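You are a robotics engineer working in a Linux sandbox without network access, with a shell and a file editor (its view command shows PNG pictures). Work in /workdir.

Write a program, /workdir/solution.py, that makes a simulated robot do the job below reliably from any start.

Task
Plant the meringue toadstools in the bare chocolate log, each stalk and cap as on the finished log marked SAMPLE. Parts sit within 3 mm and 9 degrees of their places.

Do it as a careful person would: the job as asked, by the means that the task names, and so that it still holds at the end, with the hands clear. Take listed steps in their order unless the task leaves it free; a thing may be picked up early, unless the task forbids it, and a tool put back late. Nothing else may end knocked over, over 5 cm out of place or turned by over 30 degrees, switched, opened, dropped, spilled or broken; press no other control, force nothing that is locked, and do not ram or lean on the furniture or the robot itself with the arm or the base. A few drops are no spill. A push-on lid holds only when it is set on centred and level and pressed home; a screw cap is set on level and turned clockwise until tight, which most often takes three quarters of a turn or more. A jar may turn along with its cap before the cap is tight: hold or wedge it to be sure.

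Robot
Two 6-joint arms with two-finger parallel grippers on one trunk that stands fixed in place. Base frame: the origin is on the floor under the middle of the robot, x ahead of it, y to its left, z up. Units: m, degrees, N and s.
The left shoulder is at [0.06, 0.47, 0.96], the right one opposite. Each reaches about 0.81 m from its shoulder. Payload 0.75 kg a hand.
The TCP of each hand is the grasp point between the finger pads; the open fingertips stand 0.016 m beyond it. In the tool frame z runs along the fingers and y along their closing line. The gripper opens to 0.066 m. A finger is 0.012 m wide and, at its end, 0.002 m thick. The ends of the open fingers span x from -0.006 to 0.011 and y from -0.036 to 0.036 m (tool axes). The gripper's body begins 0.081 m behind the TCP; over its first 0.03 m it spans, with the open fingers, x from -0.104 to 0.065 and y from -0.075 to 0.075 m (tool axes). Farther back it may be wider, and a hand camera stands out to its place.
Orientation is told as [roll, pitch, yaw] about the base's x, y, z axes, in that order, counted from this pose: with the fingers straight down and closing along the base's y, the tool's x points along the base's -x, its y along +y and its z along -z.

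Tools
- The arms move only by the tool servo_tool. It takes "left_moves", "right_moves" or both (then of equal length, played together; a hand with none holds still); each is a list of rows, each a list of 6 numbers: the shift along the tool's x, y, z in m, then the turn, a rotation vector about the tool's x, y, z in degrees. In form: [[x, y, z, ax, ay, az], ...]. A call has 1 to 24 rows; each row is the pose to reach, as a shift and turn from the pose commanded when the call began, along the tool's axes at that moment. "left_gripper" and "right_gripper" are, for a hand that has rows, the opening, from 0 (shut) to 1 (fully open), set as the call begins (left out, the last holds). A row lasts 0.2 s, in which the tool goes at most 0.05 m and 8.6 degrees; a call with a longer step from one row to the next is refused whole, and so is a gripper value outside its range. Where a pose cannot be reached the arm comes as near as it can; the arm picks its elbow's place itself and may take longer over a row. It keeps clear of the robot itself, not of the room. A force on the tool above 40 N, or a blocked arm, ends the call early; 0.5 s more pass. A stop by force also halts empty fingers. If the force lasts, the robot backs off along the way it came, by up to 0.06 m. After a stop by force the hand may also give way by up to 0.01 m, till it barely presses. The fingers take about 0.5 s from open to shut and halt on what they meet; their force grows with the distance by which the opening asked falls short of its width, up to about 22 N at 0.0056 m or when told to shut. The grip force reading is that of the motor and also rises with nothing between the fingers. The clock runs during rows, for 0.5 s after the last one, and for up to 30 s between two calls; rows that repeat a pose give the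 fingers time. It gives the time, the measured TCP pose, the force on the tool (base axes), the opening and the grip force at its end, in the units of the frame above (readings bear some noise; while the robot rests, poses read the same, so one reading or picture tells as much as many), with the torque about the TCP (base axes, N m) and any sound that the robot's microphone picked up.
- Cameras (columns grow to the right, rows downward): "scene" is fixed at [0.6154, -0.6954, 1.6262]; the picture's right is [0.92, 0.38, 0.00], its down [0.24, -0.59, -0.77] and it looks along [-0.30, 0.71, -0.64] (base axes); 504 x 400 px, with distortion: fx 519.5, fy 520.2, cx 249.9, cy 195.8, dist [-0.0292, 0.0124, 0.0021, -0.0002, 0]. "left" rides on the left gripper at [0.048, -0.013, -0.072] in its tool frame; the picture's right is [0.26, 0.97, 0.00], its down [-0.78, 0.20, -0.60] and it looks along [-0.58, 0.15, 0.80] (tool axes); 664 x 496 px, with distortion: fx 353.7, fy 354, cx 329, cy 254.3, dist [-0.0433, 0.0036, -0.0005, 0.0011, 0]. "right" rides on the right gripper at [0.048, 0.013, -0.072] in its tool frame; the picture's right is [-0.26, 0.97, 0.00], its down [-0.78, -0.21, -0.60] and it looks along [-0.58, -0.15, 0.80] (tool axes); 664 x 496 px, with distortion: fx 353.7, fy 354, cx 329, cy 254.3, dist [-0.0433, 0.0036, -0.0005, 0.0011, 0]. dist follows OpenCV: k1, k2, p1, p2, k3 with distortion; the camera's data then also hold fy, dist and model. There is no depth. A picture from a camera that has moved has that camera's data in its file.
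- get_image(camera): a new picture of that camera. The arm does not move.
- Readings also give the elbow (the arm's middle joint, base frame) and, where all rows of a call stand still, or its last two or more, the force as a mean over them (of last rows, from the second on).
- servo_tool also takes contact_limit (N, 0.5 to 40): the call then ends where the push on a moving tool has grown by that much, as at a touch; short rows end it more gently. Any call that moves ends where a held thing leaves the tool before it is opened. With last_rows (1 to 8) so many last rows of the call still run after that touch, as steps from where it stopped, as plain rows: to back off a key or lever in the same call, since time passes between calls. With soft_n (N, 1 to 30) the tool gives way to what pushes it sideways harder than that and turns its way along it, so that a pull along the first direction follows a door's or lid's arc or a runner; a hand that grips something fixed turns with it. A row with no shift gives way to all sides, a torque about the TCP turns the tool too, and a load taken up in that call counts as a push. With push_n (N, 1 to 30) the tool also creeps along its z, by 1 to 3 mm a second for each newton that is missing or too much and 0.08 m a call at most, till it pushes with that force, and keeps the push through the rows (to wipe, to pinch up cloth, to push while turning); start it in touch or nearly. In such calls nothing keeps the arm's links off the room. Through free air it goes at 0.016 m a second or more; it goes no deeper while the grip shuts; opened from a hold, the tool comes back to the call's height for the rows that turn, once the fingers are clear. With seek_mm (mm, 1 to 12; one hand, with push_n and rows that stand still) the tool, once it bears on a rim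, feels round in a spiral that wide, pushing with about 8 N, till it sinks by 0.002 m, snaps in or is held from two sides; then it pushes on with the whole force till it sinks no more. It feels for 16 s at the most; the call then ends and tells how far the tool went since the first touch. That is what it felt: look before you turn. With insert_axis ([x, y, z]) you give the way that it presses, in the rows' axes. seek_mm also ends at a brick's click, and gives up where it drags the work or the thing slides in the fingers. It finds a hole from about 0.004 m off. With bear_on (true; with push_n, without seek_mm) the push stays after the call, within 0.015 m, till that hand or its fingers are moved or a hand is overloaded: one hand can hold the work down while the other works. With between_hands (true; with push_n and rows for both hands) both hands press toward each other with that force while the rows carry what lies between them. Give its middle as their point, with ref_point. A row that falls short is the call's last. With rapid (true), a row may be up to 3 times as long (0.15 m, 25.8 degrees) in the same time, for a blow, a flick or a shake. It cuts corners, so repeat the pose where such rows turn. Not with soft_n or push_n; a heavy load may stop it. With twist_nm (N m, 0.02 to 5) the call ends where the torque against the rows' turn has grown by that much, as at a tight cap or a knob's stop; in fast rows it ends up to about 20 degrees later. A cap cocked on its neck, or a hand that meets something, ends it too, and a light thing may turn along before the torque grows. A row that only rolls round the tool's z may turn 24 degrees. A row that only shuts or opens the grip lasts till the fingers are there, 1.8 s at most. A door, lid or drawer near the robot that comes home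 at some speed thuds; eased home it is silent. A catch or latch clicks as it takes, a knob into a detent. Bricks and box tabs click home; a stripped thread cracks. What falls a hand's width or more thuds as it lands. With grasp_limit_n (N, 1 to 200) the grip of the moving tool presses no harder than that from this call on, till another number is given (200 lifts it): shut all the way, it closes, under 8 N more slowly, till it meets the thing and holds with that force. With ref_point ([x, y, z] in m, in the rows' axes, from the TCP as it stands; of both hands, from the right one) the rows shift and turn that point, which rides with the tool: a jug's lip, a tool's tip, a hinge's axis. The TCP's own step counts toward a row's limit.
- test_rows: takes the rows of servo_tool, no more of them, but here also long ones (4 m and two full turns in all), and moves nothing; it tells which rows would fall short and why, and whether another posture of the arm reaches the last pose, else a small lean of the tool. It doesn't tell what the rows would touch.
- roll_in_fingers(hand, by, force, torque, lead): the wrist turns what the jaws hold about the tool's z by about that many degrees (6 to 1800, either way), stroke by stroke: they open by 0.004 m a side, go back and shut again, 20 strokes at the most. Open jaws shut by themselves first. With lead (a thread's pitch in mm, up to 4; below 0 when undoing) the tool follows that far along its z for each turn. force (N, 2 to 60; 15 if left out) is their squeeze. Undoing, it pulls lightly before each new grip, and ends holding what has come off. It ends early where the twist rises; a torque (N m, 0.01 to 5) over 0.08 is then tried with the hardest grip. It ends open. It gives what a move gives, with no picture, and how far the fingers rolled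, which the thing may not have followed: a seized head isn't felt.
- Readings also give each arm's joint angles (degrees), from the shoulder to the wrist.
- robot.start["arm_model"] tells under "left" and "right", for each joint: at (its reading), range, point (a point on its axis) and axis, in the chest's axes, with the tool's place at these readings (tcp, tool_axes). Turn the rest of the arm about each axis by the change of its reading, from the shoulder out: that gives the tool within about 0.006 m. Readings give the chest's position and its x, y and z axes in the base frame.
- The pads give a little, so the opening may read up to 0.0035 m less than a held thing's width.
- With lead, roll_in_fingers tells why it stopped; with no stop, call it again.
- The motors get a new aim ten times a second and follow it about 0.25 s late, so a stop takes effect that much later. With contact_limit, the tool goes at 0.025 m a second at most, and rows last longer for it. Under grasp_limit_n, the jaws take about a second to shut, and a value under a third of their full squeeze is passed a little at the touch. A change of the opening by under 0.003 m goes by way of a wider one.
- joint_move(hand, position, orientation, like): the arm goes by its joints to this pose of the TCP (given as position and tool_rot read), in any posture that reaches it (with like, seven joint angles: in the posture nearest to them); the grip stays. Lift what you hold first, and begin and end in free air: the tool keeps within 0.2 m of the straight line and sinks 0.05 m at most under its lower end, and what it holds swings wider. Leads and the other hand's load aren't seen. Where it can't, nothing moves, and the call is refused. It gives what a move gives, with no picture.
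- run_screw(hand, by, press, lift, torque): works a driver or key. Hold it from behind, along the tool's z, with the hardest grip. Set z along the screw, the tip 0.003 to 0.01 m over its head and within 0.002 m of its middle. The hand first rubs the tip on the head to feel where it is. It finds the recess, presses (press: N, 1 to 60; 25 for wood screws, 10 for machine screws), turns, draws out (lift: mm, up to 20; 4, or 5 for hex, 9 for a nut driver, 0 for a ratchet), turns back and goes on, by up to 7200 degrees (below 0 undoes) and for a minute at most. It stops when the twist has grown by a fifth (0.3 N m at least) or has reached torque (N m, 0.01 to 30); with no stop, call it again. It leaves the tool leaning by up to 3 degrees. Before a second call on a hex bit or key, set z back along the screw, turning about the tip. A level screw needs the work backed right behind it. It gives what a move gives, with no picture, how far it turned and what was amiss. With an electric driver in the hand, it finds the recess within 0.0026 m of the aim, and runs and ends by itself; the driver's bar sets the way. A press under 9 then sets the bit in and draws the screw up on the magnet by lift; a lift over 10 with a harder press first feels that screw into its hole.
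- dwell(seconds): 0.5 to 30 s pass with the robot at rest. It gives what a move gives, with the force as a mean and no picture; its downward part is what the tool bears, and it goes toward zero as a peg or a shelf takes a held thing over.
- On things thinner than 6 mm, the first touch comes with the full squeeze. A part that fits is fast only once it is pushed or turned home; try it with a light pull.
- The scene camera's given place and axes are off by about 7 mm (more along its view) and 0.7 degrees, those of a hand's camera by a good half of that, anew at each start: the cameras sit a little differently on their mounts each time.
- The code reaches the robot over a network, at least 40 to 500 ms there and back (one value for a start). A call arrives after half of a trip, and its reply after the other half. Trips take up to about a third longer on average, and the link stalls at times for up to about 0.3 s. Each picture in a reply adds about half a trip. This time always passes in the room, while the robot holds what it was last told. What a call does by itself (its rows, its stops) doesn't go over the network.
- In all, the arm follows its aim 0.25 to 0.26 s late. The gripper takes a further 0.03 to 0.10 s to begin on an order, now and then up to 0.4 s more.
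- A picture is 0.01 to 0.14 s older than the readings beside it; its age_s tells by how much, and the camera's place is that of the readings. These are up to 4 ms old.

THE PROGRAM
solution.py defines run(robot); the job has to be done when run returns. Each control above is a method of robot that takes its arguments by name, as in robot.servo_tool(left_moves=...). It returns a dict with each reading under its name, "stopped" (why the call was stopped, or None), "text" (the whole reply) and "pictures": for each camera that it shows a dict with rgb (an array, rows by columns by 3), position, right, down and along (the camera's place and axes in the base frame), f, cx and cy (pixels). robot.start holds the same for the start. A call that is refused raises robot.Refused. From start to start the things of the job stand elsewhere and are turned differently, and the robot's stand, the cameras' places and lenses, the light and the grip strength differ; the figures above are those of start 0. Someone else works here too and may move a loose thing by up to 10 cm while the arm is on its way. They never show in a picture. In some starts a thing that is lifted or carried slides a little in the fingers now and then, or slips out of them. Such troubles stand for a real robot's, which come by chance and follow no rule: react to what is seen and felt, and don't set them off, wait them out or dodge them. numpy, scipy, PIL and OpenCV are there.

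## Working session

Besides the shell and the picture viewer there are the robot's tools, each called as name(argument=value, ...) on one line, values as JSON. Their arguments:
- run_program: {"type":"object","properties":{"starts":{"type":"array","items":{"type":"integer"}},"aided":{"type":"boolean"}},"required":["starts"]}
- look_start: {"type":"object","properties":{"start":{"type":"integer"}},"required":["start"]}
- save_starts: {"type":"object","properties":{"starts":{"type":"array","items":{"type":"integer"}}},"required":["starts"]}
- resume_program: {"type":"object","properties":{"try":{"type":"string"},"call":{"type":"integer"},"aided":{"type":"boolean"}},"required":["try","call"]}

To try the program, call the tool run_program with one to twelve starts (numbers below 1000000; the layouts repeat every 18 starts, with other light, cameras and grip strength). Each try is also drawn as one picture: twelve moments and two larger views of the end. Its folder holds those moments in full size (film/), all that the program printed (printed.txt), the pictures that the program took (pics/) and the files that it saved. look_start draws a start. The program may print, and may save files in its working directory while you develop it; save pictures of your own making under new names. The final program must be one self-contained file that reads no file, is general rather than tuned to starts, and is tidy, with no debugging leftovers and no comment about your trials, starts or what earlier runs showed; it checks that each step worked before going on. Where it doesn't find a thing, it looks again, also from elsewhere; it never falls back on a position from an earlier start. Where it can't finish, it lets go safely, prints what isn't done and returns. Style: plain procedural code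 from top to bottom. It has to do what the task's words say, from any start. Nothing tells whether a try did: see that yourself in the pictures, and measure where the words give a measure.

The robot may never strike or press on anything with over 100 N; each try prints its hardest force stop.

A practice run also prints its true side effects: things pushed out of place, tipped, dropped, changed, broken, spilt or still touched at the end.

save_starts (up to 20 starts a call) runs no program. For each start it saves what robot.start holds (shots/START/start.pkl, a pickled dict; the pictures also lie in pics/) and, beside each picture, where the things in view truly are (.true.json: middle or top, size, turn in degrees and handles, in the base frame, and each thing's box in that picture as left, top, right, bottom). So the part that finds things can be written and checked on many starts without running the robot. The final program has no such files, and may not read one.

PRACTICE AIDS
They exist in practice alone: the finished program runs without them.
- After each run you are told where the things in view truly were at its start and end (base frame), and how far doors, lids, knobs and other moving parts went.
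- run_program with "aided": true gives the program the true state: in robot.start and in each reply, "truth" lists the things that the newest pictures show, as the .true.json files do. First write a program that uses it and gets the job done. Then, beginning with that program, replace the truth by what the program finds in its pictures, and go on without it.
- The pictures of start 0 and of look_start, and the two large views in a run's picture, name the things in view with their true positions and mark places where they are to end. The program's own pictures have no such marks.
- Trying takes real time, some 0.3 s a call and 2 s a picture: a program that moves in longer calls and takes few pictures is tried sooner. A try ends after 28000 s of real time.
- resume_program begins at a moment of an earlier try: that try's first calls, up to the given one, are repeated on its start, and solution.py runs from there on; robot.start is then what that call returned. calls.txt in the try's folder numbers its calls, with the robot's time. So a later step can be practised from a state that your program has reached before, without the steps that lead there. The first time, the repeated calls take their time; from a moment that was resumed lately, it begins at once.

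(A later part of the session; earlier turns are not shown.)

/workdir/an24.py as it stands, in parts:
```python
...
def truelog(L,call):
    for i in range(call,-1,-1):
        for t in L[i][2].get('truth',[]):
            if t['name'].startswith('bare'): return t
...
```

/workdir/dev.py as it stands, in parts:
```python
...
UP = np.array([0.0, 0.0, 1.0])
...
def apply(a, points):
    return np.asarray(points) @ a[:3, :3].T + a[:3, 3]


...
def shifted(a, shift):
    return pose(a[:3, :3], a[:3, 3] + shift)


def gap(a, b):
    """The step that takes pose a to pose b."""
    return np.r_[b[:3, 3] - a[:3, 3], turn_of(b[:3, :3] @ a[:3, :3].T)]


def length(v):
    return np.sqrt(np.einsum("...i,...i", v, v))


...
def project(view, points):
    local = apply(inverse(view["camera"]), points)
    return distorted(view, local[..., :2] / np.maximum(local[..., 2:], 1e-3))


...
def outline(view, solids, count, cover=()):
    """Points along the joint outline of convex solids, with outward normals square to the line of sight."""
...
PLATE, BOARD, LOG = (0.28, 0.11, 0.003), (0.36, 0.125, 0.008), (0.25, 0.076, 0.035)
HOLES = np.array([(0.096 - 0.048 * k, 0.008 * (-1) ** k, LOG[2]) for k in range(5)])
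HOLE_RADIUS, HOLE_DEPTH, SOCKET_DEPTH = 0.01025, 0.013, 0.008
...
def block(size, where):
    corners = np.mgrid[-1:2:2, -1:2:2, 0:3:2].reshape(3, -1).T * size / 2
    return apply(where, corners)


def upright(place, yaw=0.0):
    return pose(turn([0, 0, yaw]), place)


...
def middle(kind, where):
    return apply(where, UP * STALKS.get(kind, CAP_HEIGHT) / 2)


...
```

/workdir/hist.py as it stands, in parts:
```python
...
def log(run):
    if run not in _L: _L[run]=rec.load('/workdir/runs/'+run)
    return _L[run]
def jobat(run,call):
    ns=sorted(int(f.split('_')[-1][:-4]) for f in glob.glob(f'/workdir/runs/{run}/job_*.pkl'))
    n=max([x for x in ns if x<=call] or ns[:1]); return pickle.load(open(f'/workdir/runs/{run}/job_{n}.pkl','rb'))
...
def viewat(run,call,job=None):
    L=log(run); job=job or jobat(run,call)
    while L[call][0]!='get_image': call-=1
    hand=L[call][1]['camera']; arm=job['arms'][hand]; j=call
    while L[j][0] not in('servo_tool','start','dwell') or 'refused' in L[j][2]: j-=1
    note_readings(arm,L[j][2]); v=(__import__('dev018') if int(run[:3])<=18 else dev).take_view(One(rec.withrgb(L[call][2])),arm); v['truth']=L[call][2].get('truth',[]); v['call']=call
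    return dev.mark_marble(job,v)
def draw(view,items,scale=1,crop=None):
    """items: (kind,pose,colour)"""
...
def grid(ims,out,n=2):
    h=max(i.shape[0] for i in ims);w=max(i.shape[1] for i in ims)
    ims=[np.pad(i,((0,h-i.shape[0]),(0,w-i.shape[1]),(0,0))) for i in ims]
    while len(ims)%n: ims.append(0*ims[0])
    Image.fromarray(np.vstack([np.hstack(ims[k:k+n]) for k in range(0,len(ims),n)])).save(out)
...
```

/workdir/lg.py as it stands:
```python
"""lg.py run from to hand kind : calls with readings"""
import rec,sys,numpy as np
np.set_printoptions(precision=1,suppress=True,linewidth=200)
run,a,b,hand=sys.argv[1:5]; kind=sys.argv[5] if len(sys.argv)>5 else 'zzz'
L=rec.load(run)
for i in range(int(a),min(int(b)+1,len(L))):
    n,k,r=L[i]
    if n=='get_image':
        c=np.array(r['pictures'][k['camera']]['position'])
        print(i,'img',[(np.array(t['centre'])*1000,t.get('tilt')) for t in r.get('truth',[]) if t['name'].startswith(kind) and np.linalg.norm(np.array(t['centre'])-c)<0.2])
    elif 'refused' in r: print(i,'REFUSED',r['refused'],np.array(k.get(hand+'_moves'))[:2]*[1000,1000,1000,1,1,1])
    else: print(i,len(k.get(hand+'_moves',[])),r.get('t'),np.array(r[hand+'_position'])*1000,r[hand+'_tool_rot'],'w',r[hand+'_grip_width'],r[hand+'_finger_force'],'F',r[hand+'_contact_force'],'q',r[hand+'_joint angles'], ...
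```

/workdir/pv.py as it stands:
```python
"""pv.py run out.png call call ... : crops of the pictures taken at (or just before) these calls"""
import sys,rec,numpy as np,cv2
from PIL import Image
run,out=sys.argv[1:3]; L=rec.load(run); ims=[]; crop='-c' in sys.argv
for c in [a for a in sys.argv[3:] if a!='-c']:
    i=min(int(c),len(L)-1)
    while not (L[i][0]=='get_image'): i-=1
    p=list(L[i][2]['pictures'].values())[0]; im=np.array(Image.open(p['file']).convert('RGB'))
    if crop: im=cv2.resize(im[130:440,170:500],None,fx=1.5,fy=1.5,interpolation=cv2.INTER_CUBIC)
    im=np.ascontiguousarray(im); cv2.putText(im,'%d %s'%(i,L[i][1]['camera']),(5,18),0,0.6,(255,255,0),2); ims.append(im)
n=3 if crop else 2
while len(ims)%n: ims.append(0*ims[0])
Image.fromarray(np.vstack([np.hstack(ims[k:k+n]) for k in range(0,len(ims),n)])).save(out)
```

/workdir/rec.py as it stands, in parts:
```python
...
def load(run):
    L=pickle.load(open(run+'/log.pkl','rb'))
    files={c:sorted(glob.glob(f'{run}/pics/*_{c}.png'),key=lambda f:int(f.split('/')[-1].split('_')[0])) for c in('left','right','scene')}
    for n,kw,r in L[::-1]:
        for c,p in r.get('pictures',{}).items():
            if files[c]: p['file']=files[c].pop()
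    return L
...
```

View /workdir/runs/019_start12/film.png

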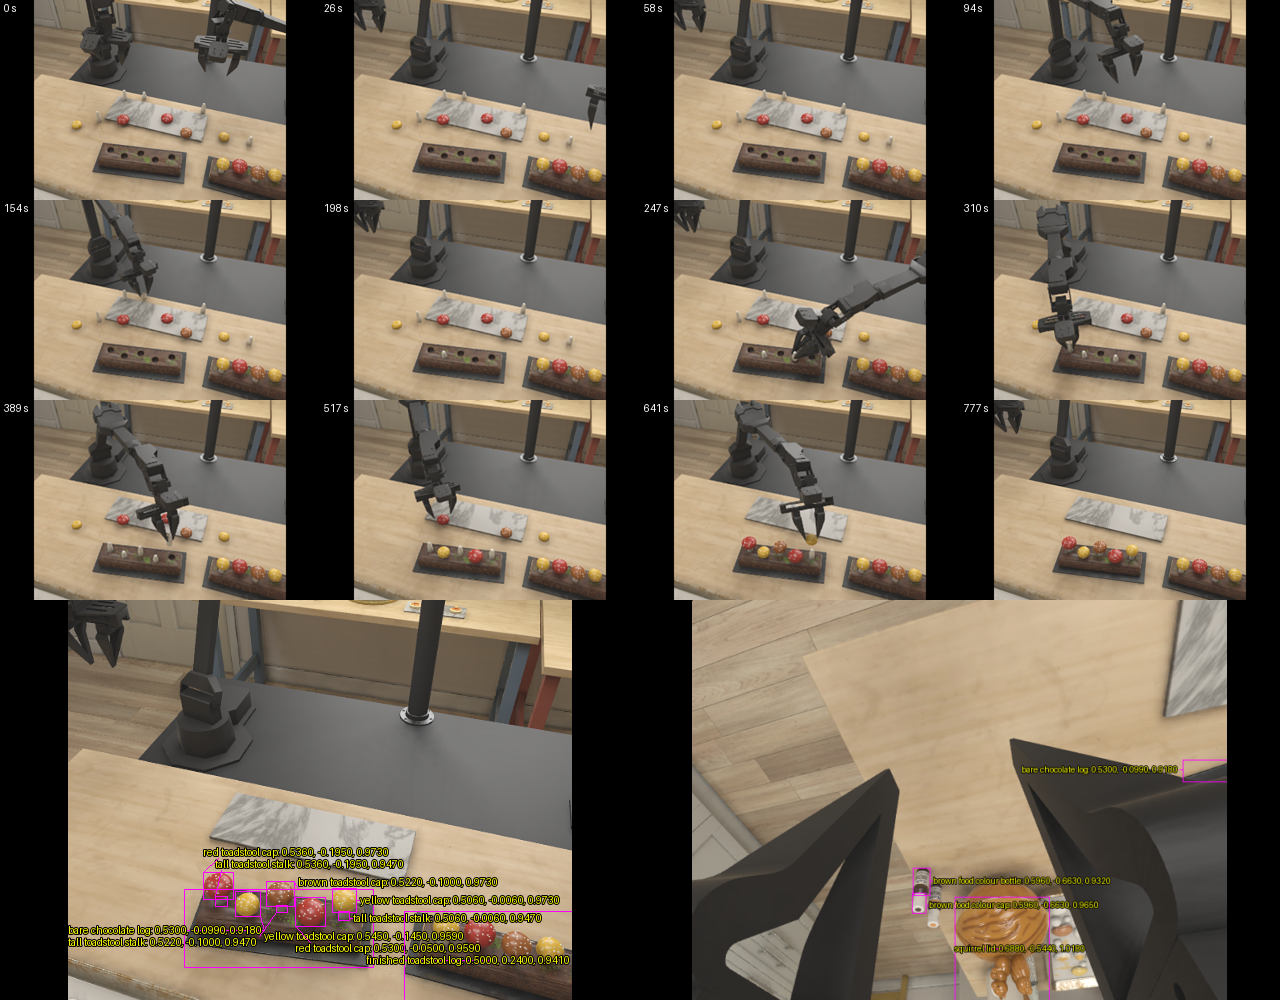

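```bash
cd /workdir; for s in 11 13 14; do echo == $s; grep "PRINT short\|PRINT tall\|PRINT red\|PRINT brown\|PRINT yellow" -B9 -A3 runs/019_start$s/debug.txt | cut -c1-150 | head -90; done; python an24.py 019_start9 019_start11 019_start12 019_start13 019_start14 019_start15 2>/dev/null | cut -c1-200
```

```text
== 11
[270 t=673]   goal [ 0.2  0.4 -0.4] (0.2s)
[272 t=678]   in_hand [-1.6 -0.3 -0.9 -0.1  1.7  0.1] score 1.18 open 37.2 (0.1s)
[272 t=678]   fit[locate_goal] tall [ 0.9  0.2 -0.4] lean 0.7 score 1.78
[272 t=678]   goal [ 0.6  0.2 -0.4] (0.3s)
[273 t=682]   settle True calls 0 [ 0.3 -0.2 -1.2  0.2 -0.3  0.2]
[274 t=685]   lower None [-0.6 -0.2  0.4 -0.8  0.7 -0. ] tilt 52
[275 t=685]   in_hand [-1.6 -0.3 -0.6 -0.1  1.8  0.1] score 1.12 open 37.2 (1.1s)
[278 t=692]   fit[confirm] brown [-4.3 -0.2  1.8] lean 5.1 score 1.59
[278 t=692]   confirm False
[278 t=692] PRINT brown cap: it didn't stay where it was put
[324 t=807] stock (8s)
[324 t=807]    planted [2, 2, 2, 2, 2] log [ 557.6 -101.   895.9] level 895.2
[324 t=807] no plan (0s)
== 13
[123 t=347]   fit[pick] tall [-0.2 -0.2  0.4] lean 0.2 score 1.46
[125 t=352]   settle True calls 1 [ 0.3  0.7  0.1 -0.  -0.3  0.3]
[127 t=358]   pick None open 14.8
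[129 t=364]   in_hand [-0.  -0.1  0.1 -0.1  0.6  0.1] score 1.31 open 14.8 (0.1s)
[129 t=364]   goal [-0.7 -0.6  2.2] (0.1s)
[131 t=368]   in_hand [-0.  -0.1  0.1 -0.2  0.7  0.1] score 1.32 open 14.8 (0.1s)
[131 t=368]   goal [-0.3  0.1  1.9] (0.1s)
[133 t=373]   settle True calls 1 [ 0.  -0.5  0.7  0.3 -0.6  0. ]
[135 t=379]   lower it didn't go in [ 0.9  0.7 11.8 -0.1  0.3 -0. ] tilt 31
[136 t=382] PRINT tall stalk: it didn't go in
[138 t=384]   in_hand [-0.1 -0.2  0.2 -0.4 -0.8  0.3] score 1.31 open 14.8 (0.1s)
[138 t=384]   goal [-0.6 -0.3  2.2] (0.1s)
[140 t=388]   in_hand [-0.1 -0.2  0.2 -0.4 -0.9  0.2] score 1.31 open 14.8 (0.1s)
--
[178 t=494]   fit[pick] tall [2.3 0.3 1.1] lean 91.8 score 1.66
[182 t=503]   settle True calls 3 [0.1 0.1 0.8 0.3 0.2 0.1]
[184 t=508]   pick None open 15.1
[187 t=518]   in_hand [-0.1 -0.  -0.2  0.1  0.1 -0.1] score 1.19 open 15.1 (0.1s)
[187 t=518]   goal [0.2 0.8 1. ] (0.1s)
[189 t=522]   in_hand [-0.1 -0.  -0.2  0.   0.  -0. ] score 1.19 open 15.1 (0.1s)
[189 t=522]   goal [0.  0.8 1.2] (0.1s)
[191 t=528]   settle True calls 1 [-0.4 -0.3  1.7  0.2 -0.2  0.4]
[193 t=533]   lower it didn't go in [ 2.1  2.  13.1  0.3 -0.2 -0.4] tilt 50
[194 t=536] PRINT tall stalk: it didn't go in
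[196 t=540]   in_hand [ 0.7  0.2 -0.7  0.8 -6.5 -0.9] score 1.10 open 15.1 (1.4s)
[196 t=540] PRINT tall stalk: it slid in the fingers
[198 t=545]   in_hand [-0.1  0.  -0.2  0.1  0.5 -0.1] score 1.20 open 15.1 (0.1s)
[198 t=545]   goal [-0.4  0.7  0.4] (0.1s)
[200 t=550]   in_hand [-0.   0.1 -0.3  0.1  0.5 -0.1] score 1.19 open 15.1 (0.1s)
== 14
[64 t=165]   in_hand [-0.2  0.3 -0.1  0.4 -0.2 -0.2] score 1.15 open 15.8 (0.0s)
[67 t=170]   fit[confirm] short [-0.7  1.  -0.1] lean 0.4 score 1.65
[67 t=170]   confirm True
[67 t=170] PLAN short at [408.2 282.9 905.5] lean 102 -> hole 1 by left cost 5.0 ease 0 tilt 42 open 32 (0s)
[71 t=180]   fit[pick] short [-0.7 -0.1  0.2] lean 100.7 score 1.59
[73 t=186]   fit[pick] short [0.  0.1 0.2] lean 100.4 score 1.76
[75 t=190]   settle True calls 1 [-0.6  0.3  0.3 -0.1  0.   0. ]
[77 t=195]   pick None open 15.6
[80 t=204]   in_hand [-0.8  0.3  1.6  0.1  6.8 -0.1] score 1.04 open 15.6 (1.3s)
[80 t=204] PRINT short stalk: it slid in the fingers
[82 t=208]   in_hand [ 0.8 -0.3 -0.2  0.5 -1.5 -1.1] score 0.93 open 15.6 (1.3s)
[82 t=208]   goal [-0.4 -0.3  0.8] (0.0s)
[84 t=214]   in_hand [ 0.7 -0.3 -0.3  0.6 -1.  -1.3] score 0.95 open 15.6 (1.3s)
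--
[138 t=327]   confirm True
[138 t=327] PLAN tall at [374.2  -3.6 931.6] lean 0 -> hole 0 by right cost 2.9 ease 0 tilt 50 open 32 (0s)
[144 t=344]   fit[pick] tall [ 0.1  3.3 -0.4] lean 0.1 score 1.34
[146 t=348]   fit[pick] tall [-0.3 -2.7  0.2] lean 0.2 score 1.49
[148 t=352]   settle True calls 1 [-0.   0.3  0.8  0.3 -0.   0.2]
[150 t=356]   pick None open 15.2
[153 t=363]   in_hand [-1.2 -0.2 -0.9 -0.4  0.2  0.5] score 1.18 open 15.2 (1.5s)
[153 t=363]   goal [-0.6  0.1  0.2] (0.1s)
[155 t=368]   in_hand [-0.3 -0.3  1.1  0.  -7.2 -0. ] score 1.12 open 15.2 (1.6s)
[155 t=368] PRINT tall stalk: it slid in the fingers
[157 t=373]   in_hand [-0.9  0.1 -2.1 -0.5  7.6  0.5] score 1.19 open 15.2 (1.4s)
[157 t=373] PRINT tall stalk: it slid in the fingers
[159 t=378]   in_hand [-0.2 -0.1  0.1 -0.1  0.   0.1] score 1.20 open 15.2 (0.1s)
[159 t=378]   goal [-0.6 -0.1  0.5] (0.1s)
[161 t=382]   in_hand [  1.1   0.3  -1.6   0.9 -12.   -0.9] score 1.13 open 15.2 (1.4s)
[161 t=382] PRINT tall stalk: it slid in the fingers
[161 t=382] PRINT tall stalk: no way to get there
[163 t=387]   in_hand [ 0.6  0.   0.3  0.4  1.3 -0.3] score 1.09 open 15.2 (1.4s)
[163 t=387]   goal [0. 0. 0.] (0.8s)
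[165 t=394]   in_hand [ 0.4  0.  -0.1  0.1  1.6 -0.1] score 1.13 open 15.2 (1.3s)
019_start9    59 short  l tilt 16  part-goal err [-0.   0.1 -0.3]  goal-survey [0.4 0.5 0.3] lean 0.3/1
019_start9    83 short  l tilt 26  part-goal err [-0.2  0.3 -0.1]  goal-survey [ 0.7  0.9 -0.3] lean 0.4/1
019_start9   109 tall   l tilt 16  part-goal err [-0.5 -0.1  0.8]  goal-survey [0.9 0.5 0.3] lean 0.3/1
019_start9   129 tall   l tilt 16  part-goal err [ 0.2  0.1 -0.1]  goal-survey [ 0.9  0.3 -0.3] lean 0.3/1
019_start9   154 tall   l tilt 31  part-goal err [ 0.1  1.  -0.1]  goal-survey [ 1.   0.6 -0.7] lean 0.6/2
019_start11   59 short  r tilt 21  part-goal err [ 0.2  0.2 -1.2]  goal-survey [-0.7  0.4  0.7] lean 0.3/1
019_start11   80 short  r tilt 41  part-goal err [ 0.4  0.6 -1.3]  goal-survey [-0.8 -0.4  0.8] lean 0.4/1
019_start11  101 tall   r tilt 16  part-goal err [ 0.9 -0.5 -0.6]  goal-survey [-0.5 -0.   1.3] lean 0.5/1
019_start11  125 tall   r tilt 35  part-goal err [ 1.   0.8 -0.9]  goal-survey [-0.4  0.   0.9] lean 0.3/0
019_start11  146 tall   r tilt 51  part-goal err [-0.6  0.5 -0.2]  goal-survey [-0.1  0.2  0.4] lean 0.8/2
019_start12   58 short  r tilt 21  part-goal err [-0.9 -0.3  0.4]  goal-survey [0.2 0.9 0.8] lean 0.7/0
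019_start12   85 short  l tilt 49  part-goal err [ 0.6 -0.  -1.3]  goal-survey [0.4 0.3 0.3] lean 0.7/1
019_start12  111 tall   r tilt 15  part-goal err [ 0.2 -0.  -0.6]  goal-survey [0.4 0.7 1.1] lean 0.2/0
019_start12  133 tall   r tilt 26  part-goal err [ 0.8 -0.1 -0.6]  goal-survey [-0.   0.2  0.9] lean 0.6/1
019_start12  152 tall   r tilt 36  part-goal err [ 1.2 -0.3 -0.3]  goal-survey [1.2 0.4 0.5] lean 0.3/1
019_start13   61 short  l tilt 31  part-goal err [ 0.  -0.3 -1. ]  goal-survey [-1.6 -0.4  0.8] lean 0.2/1
019_start13   84 short  r tilt 36  part-goal err [-0.3  0.8 -0.8]  goal-survey [-1.5  0.2  2.3] lean 0.4/1
019_start13  108 tall   l tilt 31  part-goal err [-0.8  0.9 -1. ]  goal-survey [-1.5 -0.   0.9] lean 0.2/2
019_start13  130 tall   r tilt 31  part-goal err [-0.1  0.1  0.2]  goal-survey [-0.2  0.3  1.9] lean 0.5/1
019_start13  139 tall   r tilt 29  part-goal err [ 0.3  0.8 -0.8]  goal-survey [-1.2 -0.   2.9] lean 0.2/2
019_start13  188 tall   r tilt 50  part-goal err [-3.7  0.2  0.8]  goal-survey [0.5 0.6 1.2] lean 0.2/3
019_start13  199 tall   r tilt 44  part-goal err [-3.8  1.1  1.2]  goal-survey [0.1 0.8 0.8] lean 0.3/7
019_start14   60 short  l tilt 26  part-goal err [ 1.2  0.6 -1.4]  goal-survey [-0.3 -0.   0.1] lean 0.4/1
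019_start14   83 short  l tilt 65  part-goal err [ 1.7 -0.2 -0.6]  goal-survey [-0.7  0.1  0.7] lean 0.8/5
019_start14  104 tall   l tilt 26  part-goal err [ 1.2  0.2 -0.9]  goal-survey [-0.3 -0.1  0.2] lean 0.4/2
019_start14  129 tall   l tilt 36  part-goal err [ 0.3  0.7 -0.2]  goal-survey [ 0.  -0.7 -0.1] lean 0.4/1
019_start14  187 tall   r tilt 45  part-goal err [-0.1 -0.8 -1. ]  goal-survey [-1.2  0.5  0.7] lean 0.3/0
019_start15   60 short  l tilt 26  part-goal err [ 0.5  0.  -0.6]  goal-survey [-0.1  0.   0.3] lean 0.3/1
019_start15   81 short  l tilt 41  part-goal err [ 1.6 -0.3 -1. ]  goal-survey [ 0.   0.4 -0.1] lean 0.7/1
019_start15  101 tall   l tilt 15  part-goal err [-0.3 -0.3  0.1]  goal-survey [ 0.  -0.1  0.5] lean 0.1/0
019_start15  123 tall   l tilt 31  part-goal err [ 0.5 -0.5 -0.3]  goal-survey [ 0.2  0.2 -0. ] lean 0.2/1
019_start15  153 tall   r tilt 45  part-goal err [ 0.2 -1.  -0.8]  goal-survey [0.9 0.3 0.1] lean 0.2/0
mean [ 0.1  0.1 -0.5] sd [1.2 0.5 0.6] max [3.8 1.1 1.4] goal-survey [-0.1  0.2  0.6] [0.8 0.4 0.7]
```

```bash
cd /workdir; python lg.py runs/019_start13 126 146 right tall | cut -c1-230; python lg.py runs/019_start13 175 205 right tall | cut -c1-230; python pv.py runs/019_start13 v/a1.png 128 130 137 177 186 188 -c
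```

```text
126 9 358.1 [ 359.9 -267.5  959.8] [1.3, -29.1, 47.9] w 0.0148 9.7 F [-1.0, 0.1, -2.0] q [28.1, -11.1, 0.0, 127.1, 17.5, 38.1, -31.6] 
127 24 364.0 [ 523.5  -78.2 1006.4] [0.8, -29.0, 37.4] w 0.0148 10.2 F [1.0, 1.0, -0.7] q [40.4, 32.2, 0.0, 58.0, -0.7, 60.9, 2.9] 
128 img [(array([ 437., -168.,  908.]), 95), (array([525., -78., 996.]), 0)]
129 10 368.1 [531.5 -70.2 984.5] [1.1, -30.3, 37.3] w 0.0148 9.8 F [3.1, 1.6, -1.3] q [40.4, 34.3, 0.0, 59.0, -0.6, 56.5, 2.9] 
130 img [(array([ 437., -168.,  908.]), 95), (array([532., -70., 974.]), 1)]
131 6 371.2 [532.1 -70.  977.4] [0.8, -29.9, 37.7] w 0.0148 9.6 F [-5.3, -4.9, -1.9] q [40.4, 34.7, 0.0, 59.5, -0.6, 55.9, 2.6] 
132 5 373.3 [532.1 -69.8 973.6] [0.9, -29.6, 37.7] w 0.0148 9.8 F [-3.5, -2.8, -1.2] q [40.4, 35.1, 0.0, 59.4, -0.5, 55.9, 2.6] 
133 12 376.7 [532.8 -69.7 970.7] [0.9, -29.5, 37.7] w 0.0147 9.2 F [2.1, 1.6, 6.6] q [40.4, 35.4, 0.0, 59.5, -0.5, 55.6, 2.6] 
134 6 378.8 [532.9 -69.6 970.6] [0.9, -29.6, 37.7] w 0.0147 9.3 F [-2.0, -3.2, 6.6] q [40.4, 35.4, 0.0, 59.5, -0.5, 55.5, 2.6] 
135 9 381.7 [532.3 -68.4 996.4] [1.0, -30.0, 37.7] w 0.0148 9.2 F [0.4, 0.1, 0.0] q [40.5, 34.8, 0.0, 55.6, -0.4, 59.6, 2.6] 
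136 9 384.5 [ 521.7  -77.7 1008.3] [0.9, -29.9, 37.7] w 0.0148 9.9 F [0.2, -0.9, -2.4] q [40.5, 31.2, 0.0, 59.5, -0.5, 59.4, 2.6] 
137 img [(array([ 437., -168.,  908.]), 95), (array([523., -78., 998.]), 3)]
138 10 388.5 [531.9 -70.9 985.7] [0.5, -28.5, 38.0] w 0.0148 9.1 F [4.6, 3.6, 2.5] q [40.5, 35.5, 0.0, 56.1, -0.8, 59.9, 2.6] 
139 img [(array([ 437., -168.,  908.]), 95), (array([533., -71., 975.]), 2)]
140 6 391.5 [531.8 -70.9 978. ] [0.5, -28.3, 38.0] w 0.0148 10.0 F [1.4, 1.2, 0.3] q [40.4, 35.7, 0.0, 57.2, -0.8, 58.8, 2.6] 
141 5 393.5 [531.8 -71.8 975.3] [0.2, -28.0, 38.1] w 0.0148 9.6 F [-5.9, -5.1, -2.1] q [40.5, 35.9, 0.0, 57.3, -1.0, 58.9, 2.6] 
142 5 395.4 [532.  -70.9 975.1] [0.2, -28.3, 38.1] w 0.0148 10.2 F [5.9, 3.4, 1.8] q [40.5, 35.9, 0.0, 57.4, -1.0, 58.5, 2.6] 
143 5 397.4 [530.4 -70.5 973.5] [0.7, -28.0, 37.6] w 0.0148 10.0 F [3.1, 2.9, -1.3] q [40.6, 35.9, 0.0, 57.6, -0.8, 58.6, 2.9] 
144 5 399.3 [531.1 -71.6 974.7] [0.1, -28.2, 38.0] w 0.0147 9.6 F [-0.7, -0.1, -2.8] q [40.6, 35.7, 0.0, 57.8, -1.3, 58.4, 2.9] 
145 5 401.3 [532.  -69.8 978. ] [0.5, -28.8, 37.8] w 0.0147 10.0 F [8.2, 7.2, 2.6] q [40.6, 35.6, 0.0, 57.5, -1.0, 58.2, 2.9] 
146 5 403.2 [530.7 -71.7 975.6] [0.2, -28.1, 37.9] w 0.0147 10.0 F [2.1, 1.6, 1.2] q [40.6, 35.6, 0.0, 57.7, -1.2, 58.6, 2.9] 
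175 24 492.5 [ 335.8 -217.8  928.5] [-4.3, 44.2, -4.6] w 0.0323 0.0 F [2.0, 0.0, 2.3] q [31.7, 32.0, 0.0, 79.8, 21.6, 107.2, 33.6] 
176 1 493.6 [ 335.5 -217.9  928.6] [-4.4, 44.3, -4.7] w 0.0323 0.2 F [-3.1, -2.2, -1.4] q [31.7, 32.0, 0.0, 79.8, 21.6, 107.3, 33.6] 
177 img [(array([ 326., -216.,  908.]), 94)]
178 6 496.6 [ 339.4 -217.7  916.7] [-4.2, 42.0, -4.5] w 0.0323 0.0 F [-6.2, -4.4, -0.9] q [31.8, 32.2, 0.0, 80.8, 20.3, 104.2, 33.0] 
179 5 498.5 [ 337.9 -216.6  912.7] [-4.2, 42.1, -4.6] w 0.0323 0.1 F [-3.2, -1.8, -0.8] q [32.0, 32.5, 0.0, 81.2, 20.5, 103.6, 33.0] 
180 5 500.6 [ 338.4 -216.5  916.5] [-4.0, 41.6, -4.4] w 0.0323 0.0 F [-2.3, -1.2, -1.5] q [32.0, 32.0, 0.0, 81.1, 20.3, 103.7, 33.1] 
181 5 502.6 [ 338.4 -217.3  913.2] [-4.6, 41.7, -4.9] w 0.0323 0.0 F [-0.7, -0.9, -0.2] q [32.0, 32.3, 0.0, 81.3, 20.1, 103.5, 33.2] 
182 5 505.4 [ 338.4 -217.3  913.2] [-4.5, 41.7, -4.7] w 0.0151 10.8 F [3.3, 1.5, 0.2] q [32.0, 32.3, 0.0, 81.3, 20.1, 103.5, 33.1] 
183 9 508.2 [ 338.6 -217.5  939.1] [-4.2, 41.8, -4.6] w 0.0151 10.9 F [3.7, 1.6, -0.9] q [31.9, 30.4, 0.0, 79.3, 20.6, 107.1, 34.3] 
184 24 514.4 [ 496.2  -38.3 1005.5] [12.4, -34.4, 34.8] w 0.0151 11.2 F [-6.4, -6.7, -0.8] q [42.0, 29.5, 0.0, 65.3, 10.8, 50.3, -1.0] 
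185 11 517.6 [ 515.7   -7.8 1002.9] [2.8, -48.8, 47.0] w 0.0151 11.3 F [1.3, 1.4, 1.0] q [43.8, 30.7, 0.0, 69.5, 10.1, 31.6, -10.8] 
186 img [(array([521.,  -4., 995.]), 3), (array([531., -71., 947.]), 0)]
187 14 522.3 [540.9  22.4 980.1] [3.0, -49.3, 46.7] w 0.0151 11.6 F [-2.3, -2.7, -0.8] q [44.3, 40.5, 0.0, 57.0, 8.7, 33.7, -8.9] 
188 img [(array([556., 120., 947.]), 0), (array([546.,  27., 973.]), 3), (array([531., -71., 947.]), 0)]
189 6 525.5 [540.6  22.7 971.3] [2.3, -49.5, 47.1] w 0.0151 10.8 F [-0.8, -0.3, -0.1] q [44.4, 40.7, 0.0, 58.4, 8.3, 31.9, -8.8] 
190 5 527.5 [541.9  23.2 968.7] [2.6, -49.4, 46.6] w 0.0151 11.4 F [-3.1, -2.1, 0.1] q [44.4, 41.1, 0.0, 58.1, 8.0, 31.7, -8.3] 
191 12 530.9 [543.5  24.8 968.4] [2.7, -49.8, 46.5] w 0.0151 11.0 F [1.4, 1.5, 5.4] q [44.4, 41.6, 0.0, 57.6, 8.3, 31.5, -8.5] 
192 6 533.0 [543.4  24.6 967.9] [2.8, -49.7, 46.4] w 0.0151 11.5 F [-7.8, -8.0, 4.8] q [44.4, 41.6, 0.0, 57.6, 8.4, 31.5, -8.5] 
193 9 535.9 [544.8  24.4 989.3] [2.6, -49.5, 46.4] w 0.0151 11.5 F [1.9, 3.0, -1.6] q [44.4, 41.2, 0.0, 54.1, 7.1, 35.6, -7.2] 
194 13 539.7 [517.9  -5.7 999.8] [2.8, -48.7, 46.8] w 0.0151 11.4 F [1.8, 2.6, -0.3] q [43.8, 31.5, 0.0, 68.7, 9.7, 31.7, -10.3] 
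195 img [(array([523.,  -1., 993.]), 1), (array([532., -70., 947.]), 0)]
196 11 545.3 [ 525.9   -1.2 1010.3] [3.8, -43.1, 46.1] w 0.0151 11.6 F [-8.0, -5.8, -3.2] q [43.5, 36.3, 0.0, 55.6, 7.9, 45.5, -7.6] 
197 img [(array([ 530.,    2., 1003.]), 7), (array([532., -70., 947.]), 0)]
198 13 549.8 [543.7  24.9 981.7] [3.6, -43.4, 46.0] w 0.0151 10.8 F [5.0, 6.5, 0.3] q [44.2, 45.3, 0.0, 45.1, 6.7, 46.5, -6.0] 
199 img [(array([556., 120., 947.]), 0), (array([548.,  28., 974.]), 7), (array([532., -70., 947.]), 0)]
200 6 552.9 [543.3  23.4 970.9] [3.8, -43.2, 45.9] w 0.0151 11.6 F [-0.5, -1.1, -2.2] q [44.1, 45.2, 0.0, 47.3, 7.2, 44.7, -6.4] 
201 12 556.3 [544.   23.7 959. ] [3.9, -42.5, 45.8] w 0.0151 11.5 F [5.6, 5.6, 6.7] q [44.1, 46.1, 0.0, 47.5, 7.3, 44.2, -6.5] 
202 6 558.5 [543.5  23.4 958.1] [4.0, -42.4, 45.8] w 0.0151 11.2 F [-6.2, -5.9, -0.2] q [44.1, 46.1, 0.0, 47.6, 7.4, 44.3, -6.6] 
203 img [(array([556., 120., 947.]), 0), (array([547.,  27., 950.]), 13), (array([532., -70., 947.]), 0)]
204 5 563.0 [543.3  23.3 958. ] [4.0, -42.3, 45.8] w 0.0259 0.2 F [0.5, -0.4, 0.4] q [44.1, 46.1, 0.0, 47.5, 7.4, 44.4, -6.6] 
205 15 567.0 [532.7  10.6 996.9] [3.9, -42.4, 46.0] w 0.0259 0.1 F [-2.0, -1.2, -2.9] q [43.9, 40.5, 0.0, 50.6, 7.2, 46.9, -6.5] 
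```

View /workdir/v/a1.png

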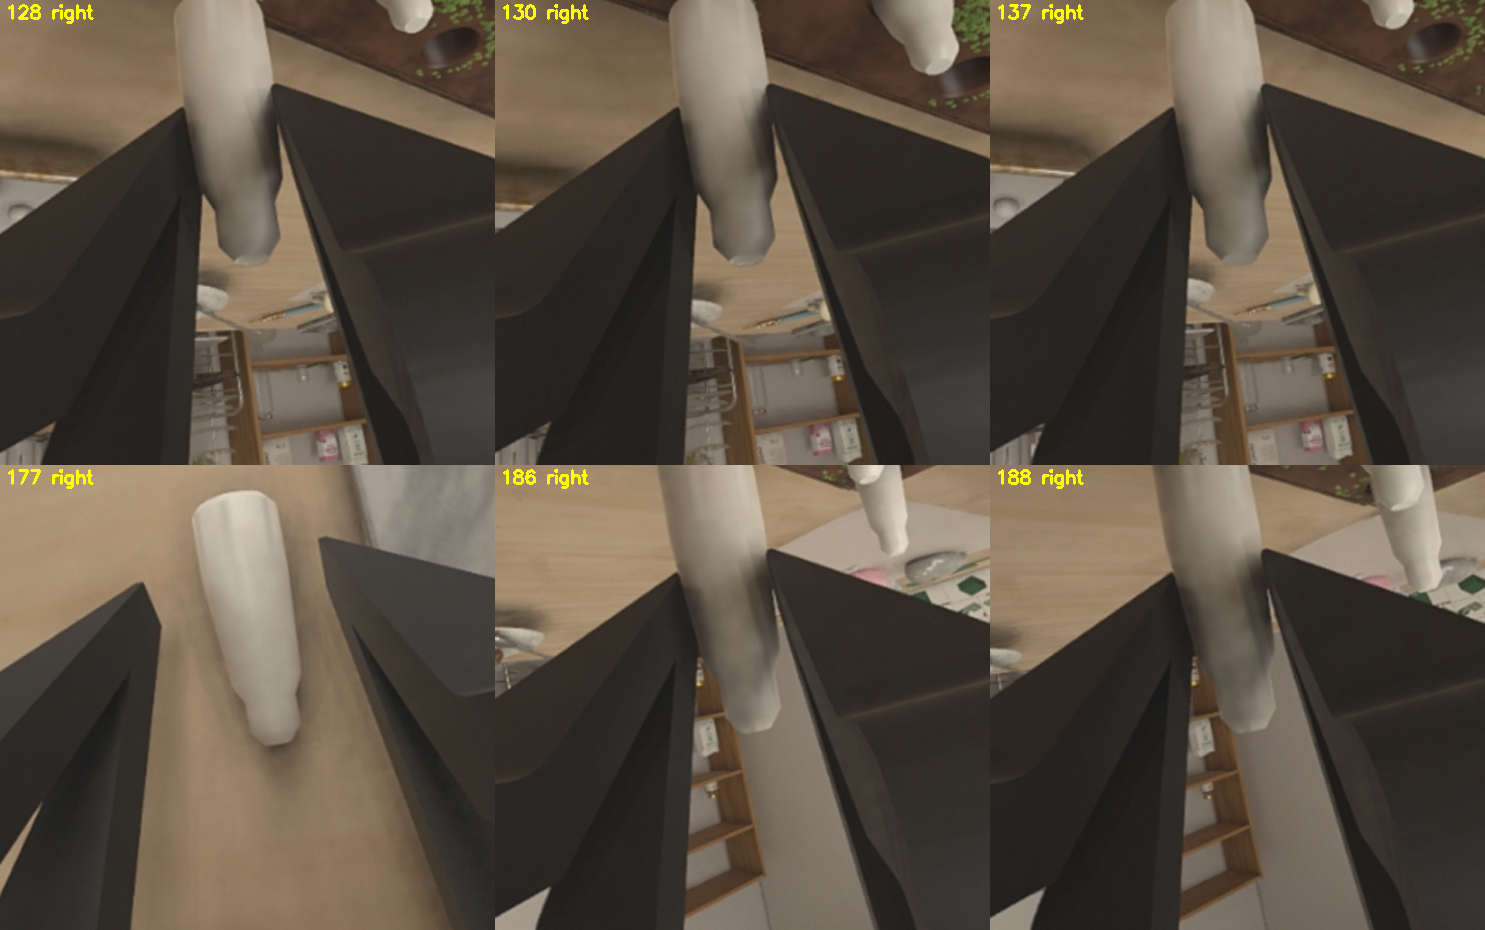

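```bash
cd /workdir; cat > an40.py <<'E'
from hist import *
import sys
from an24 import truelog
run=sys.argv[1]; L=log(run); EV=pickle.load(open(f'/workdir/runs/{run}/events.pkl','rb')); ims=[]
for c in map(int,sys.argv[2:]):
    a=[e for e in EV if e['tag']=='in_hand' and e['call']==c][0]; b=[e for e in EV if e['tag']=='goal' and e['call']==c][0]
    job=jobat(run,c); v=viewat(run,c,job); tool=v['camera']@v['arm']['tool_in_camera']; k=b['kind']; slot=b['goal']['slot']
    im=draw(v,[(k,tool@a['res'],(0,255,0))],2); lg=shifted(job['log'],gap(b['goal']['pose'],b['res'])[:3])
    an=np.linspace(0,2*np.pi,24,endpoint=False); ring=np.c_[np.cos(an),np.sin(an),0*an]*HOLE_RADIUS
    P=np.vstack([apply(lg,(HOLES[:,None]+ring).reshape(-1,3)),outline(v,[block(PLATE,lg)],300,[block(LOG,lg)])[0]])
    for u,w in (project(v,P)+.5)*2-.5:
        if abs(u)<5000 and abs(w)<5000: cv2.circle(im,(int(round(u)),int(round(w))),1,(255,0,255),-1)
    ims.append(im[:600])
    tl=truelog(L,c); Pt=upright(np.array(tl['centre'])*[1,1,0]+[0,0,.9],np.radians(tl['yaw']))
    hole=min((apply(Pt@upright([0,0,0],y),HOLES[slot['hole']]) for y in (0,np.pi)),key=lambda h:length(h-b['res'][:3,3]))
    e=middle(k,tool@a['res']); t=min((t for t in v['truth'] if t['name'].startswith(k)),key=lambda t:length(t['centre']-e))
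    print(c,'part err',(e-t['centre'])*1000,'goal err',(b['res'][:3,3]+(HOLE_DEPTH-.0015)*UP-hole)*1000,'survey err',(apply(job['log'],HOLES[slot['hole']])-hole)*1000)
grid(ims,'v/a2.png',1)
E
python an40.py 019_start13 60 83 107 128 130 2>&1 | tail -5;  python an40.py 019_start13 61 84 108 130 139 199; python an40.py 019_start13 186 188
```

```text
Traceback (most recent call last):
  File "/workdir/an40.py", line 6, in <module>
    a=[e for e in EV if e['tag']=='in_hand' and e['call']==c][0]; b=[e for e in EV if e['tag']=='goal' and e['call']==c][0]
      ~~~~~~~~~~~~~~~~~~~~~~~~~~~~~~~~~~~~~~~~~~~~~~~~~~~~~~~^^^
IndexError: list index out of range
61 part err [ 8.8 -3.2  2. ] goal err [ 8.9 -3.   3. ] survey err [10.5 -3.5  2.2]
84 part err [ 6.8 -3.4  3.9] goal err [ 7.5 -3.9  4.6] survey err [ 8.9 -3.2  2.3]
108 part err [ 9.5 -2.3  2. ] goal err [ 9.9 -3.4  3. ] survey err [11.3 -3.8  2.1]
130 part err [ 7.5 -3.3  4.5] goal err [ 7.7 -3.3  4.3] survey err [ 8.  -3.4  2.4]
139 part err [ 6.8 -3.2  4.6] goal err [ 6.9 -4.1  5.4] survey err [ 8.  -3.4  2.4]
199 part err [ 5.6 -4.7  4.3] goal err [ 9.2 -3.   3.1] survey err [ 9.7 -3.6  2.2]
186 part err [ 6.2 -4.2  4.4] goal err [ 9.8 -2.8  3.2] survey err [ 9.7 -3.6  2.2]
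188 part err [ 6.8 -5.2  4.2] goal err [ 9.7 -2.9  3.5] survey err [ 9.7 -3.6  2.2]
```

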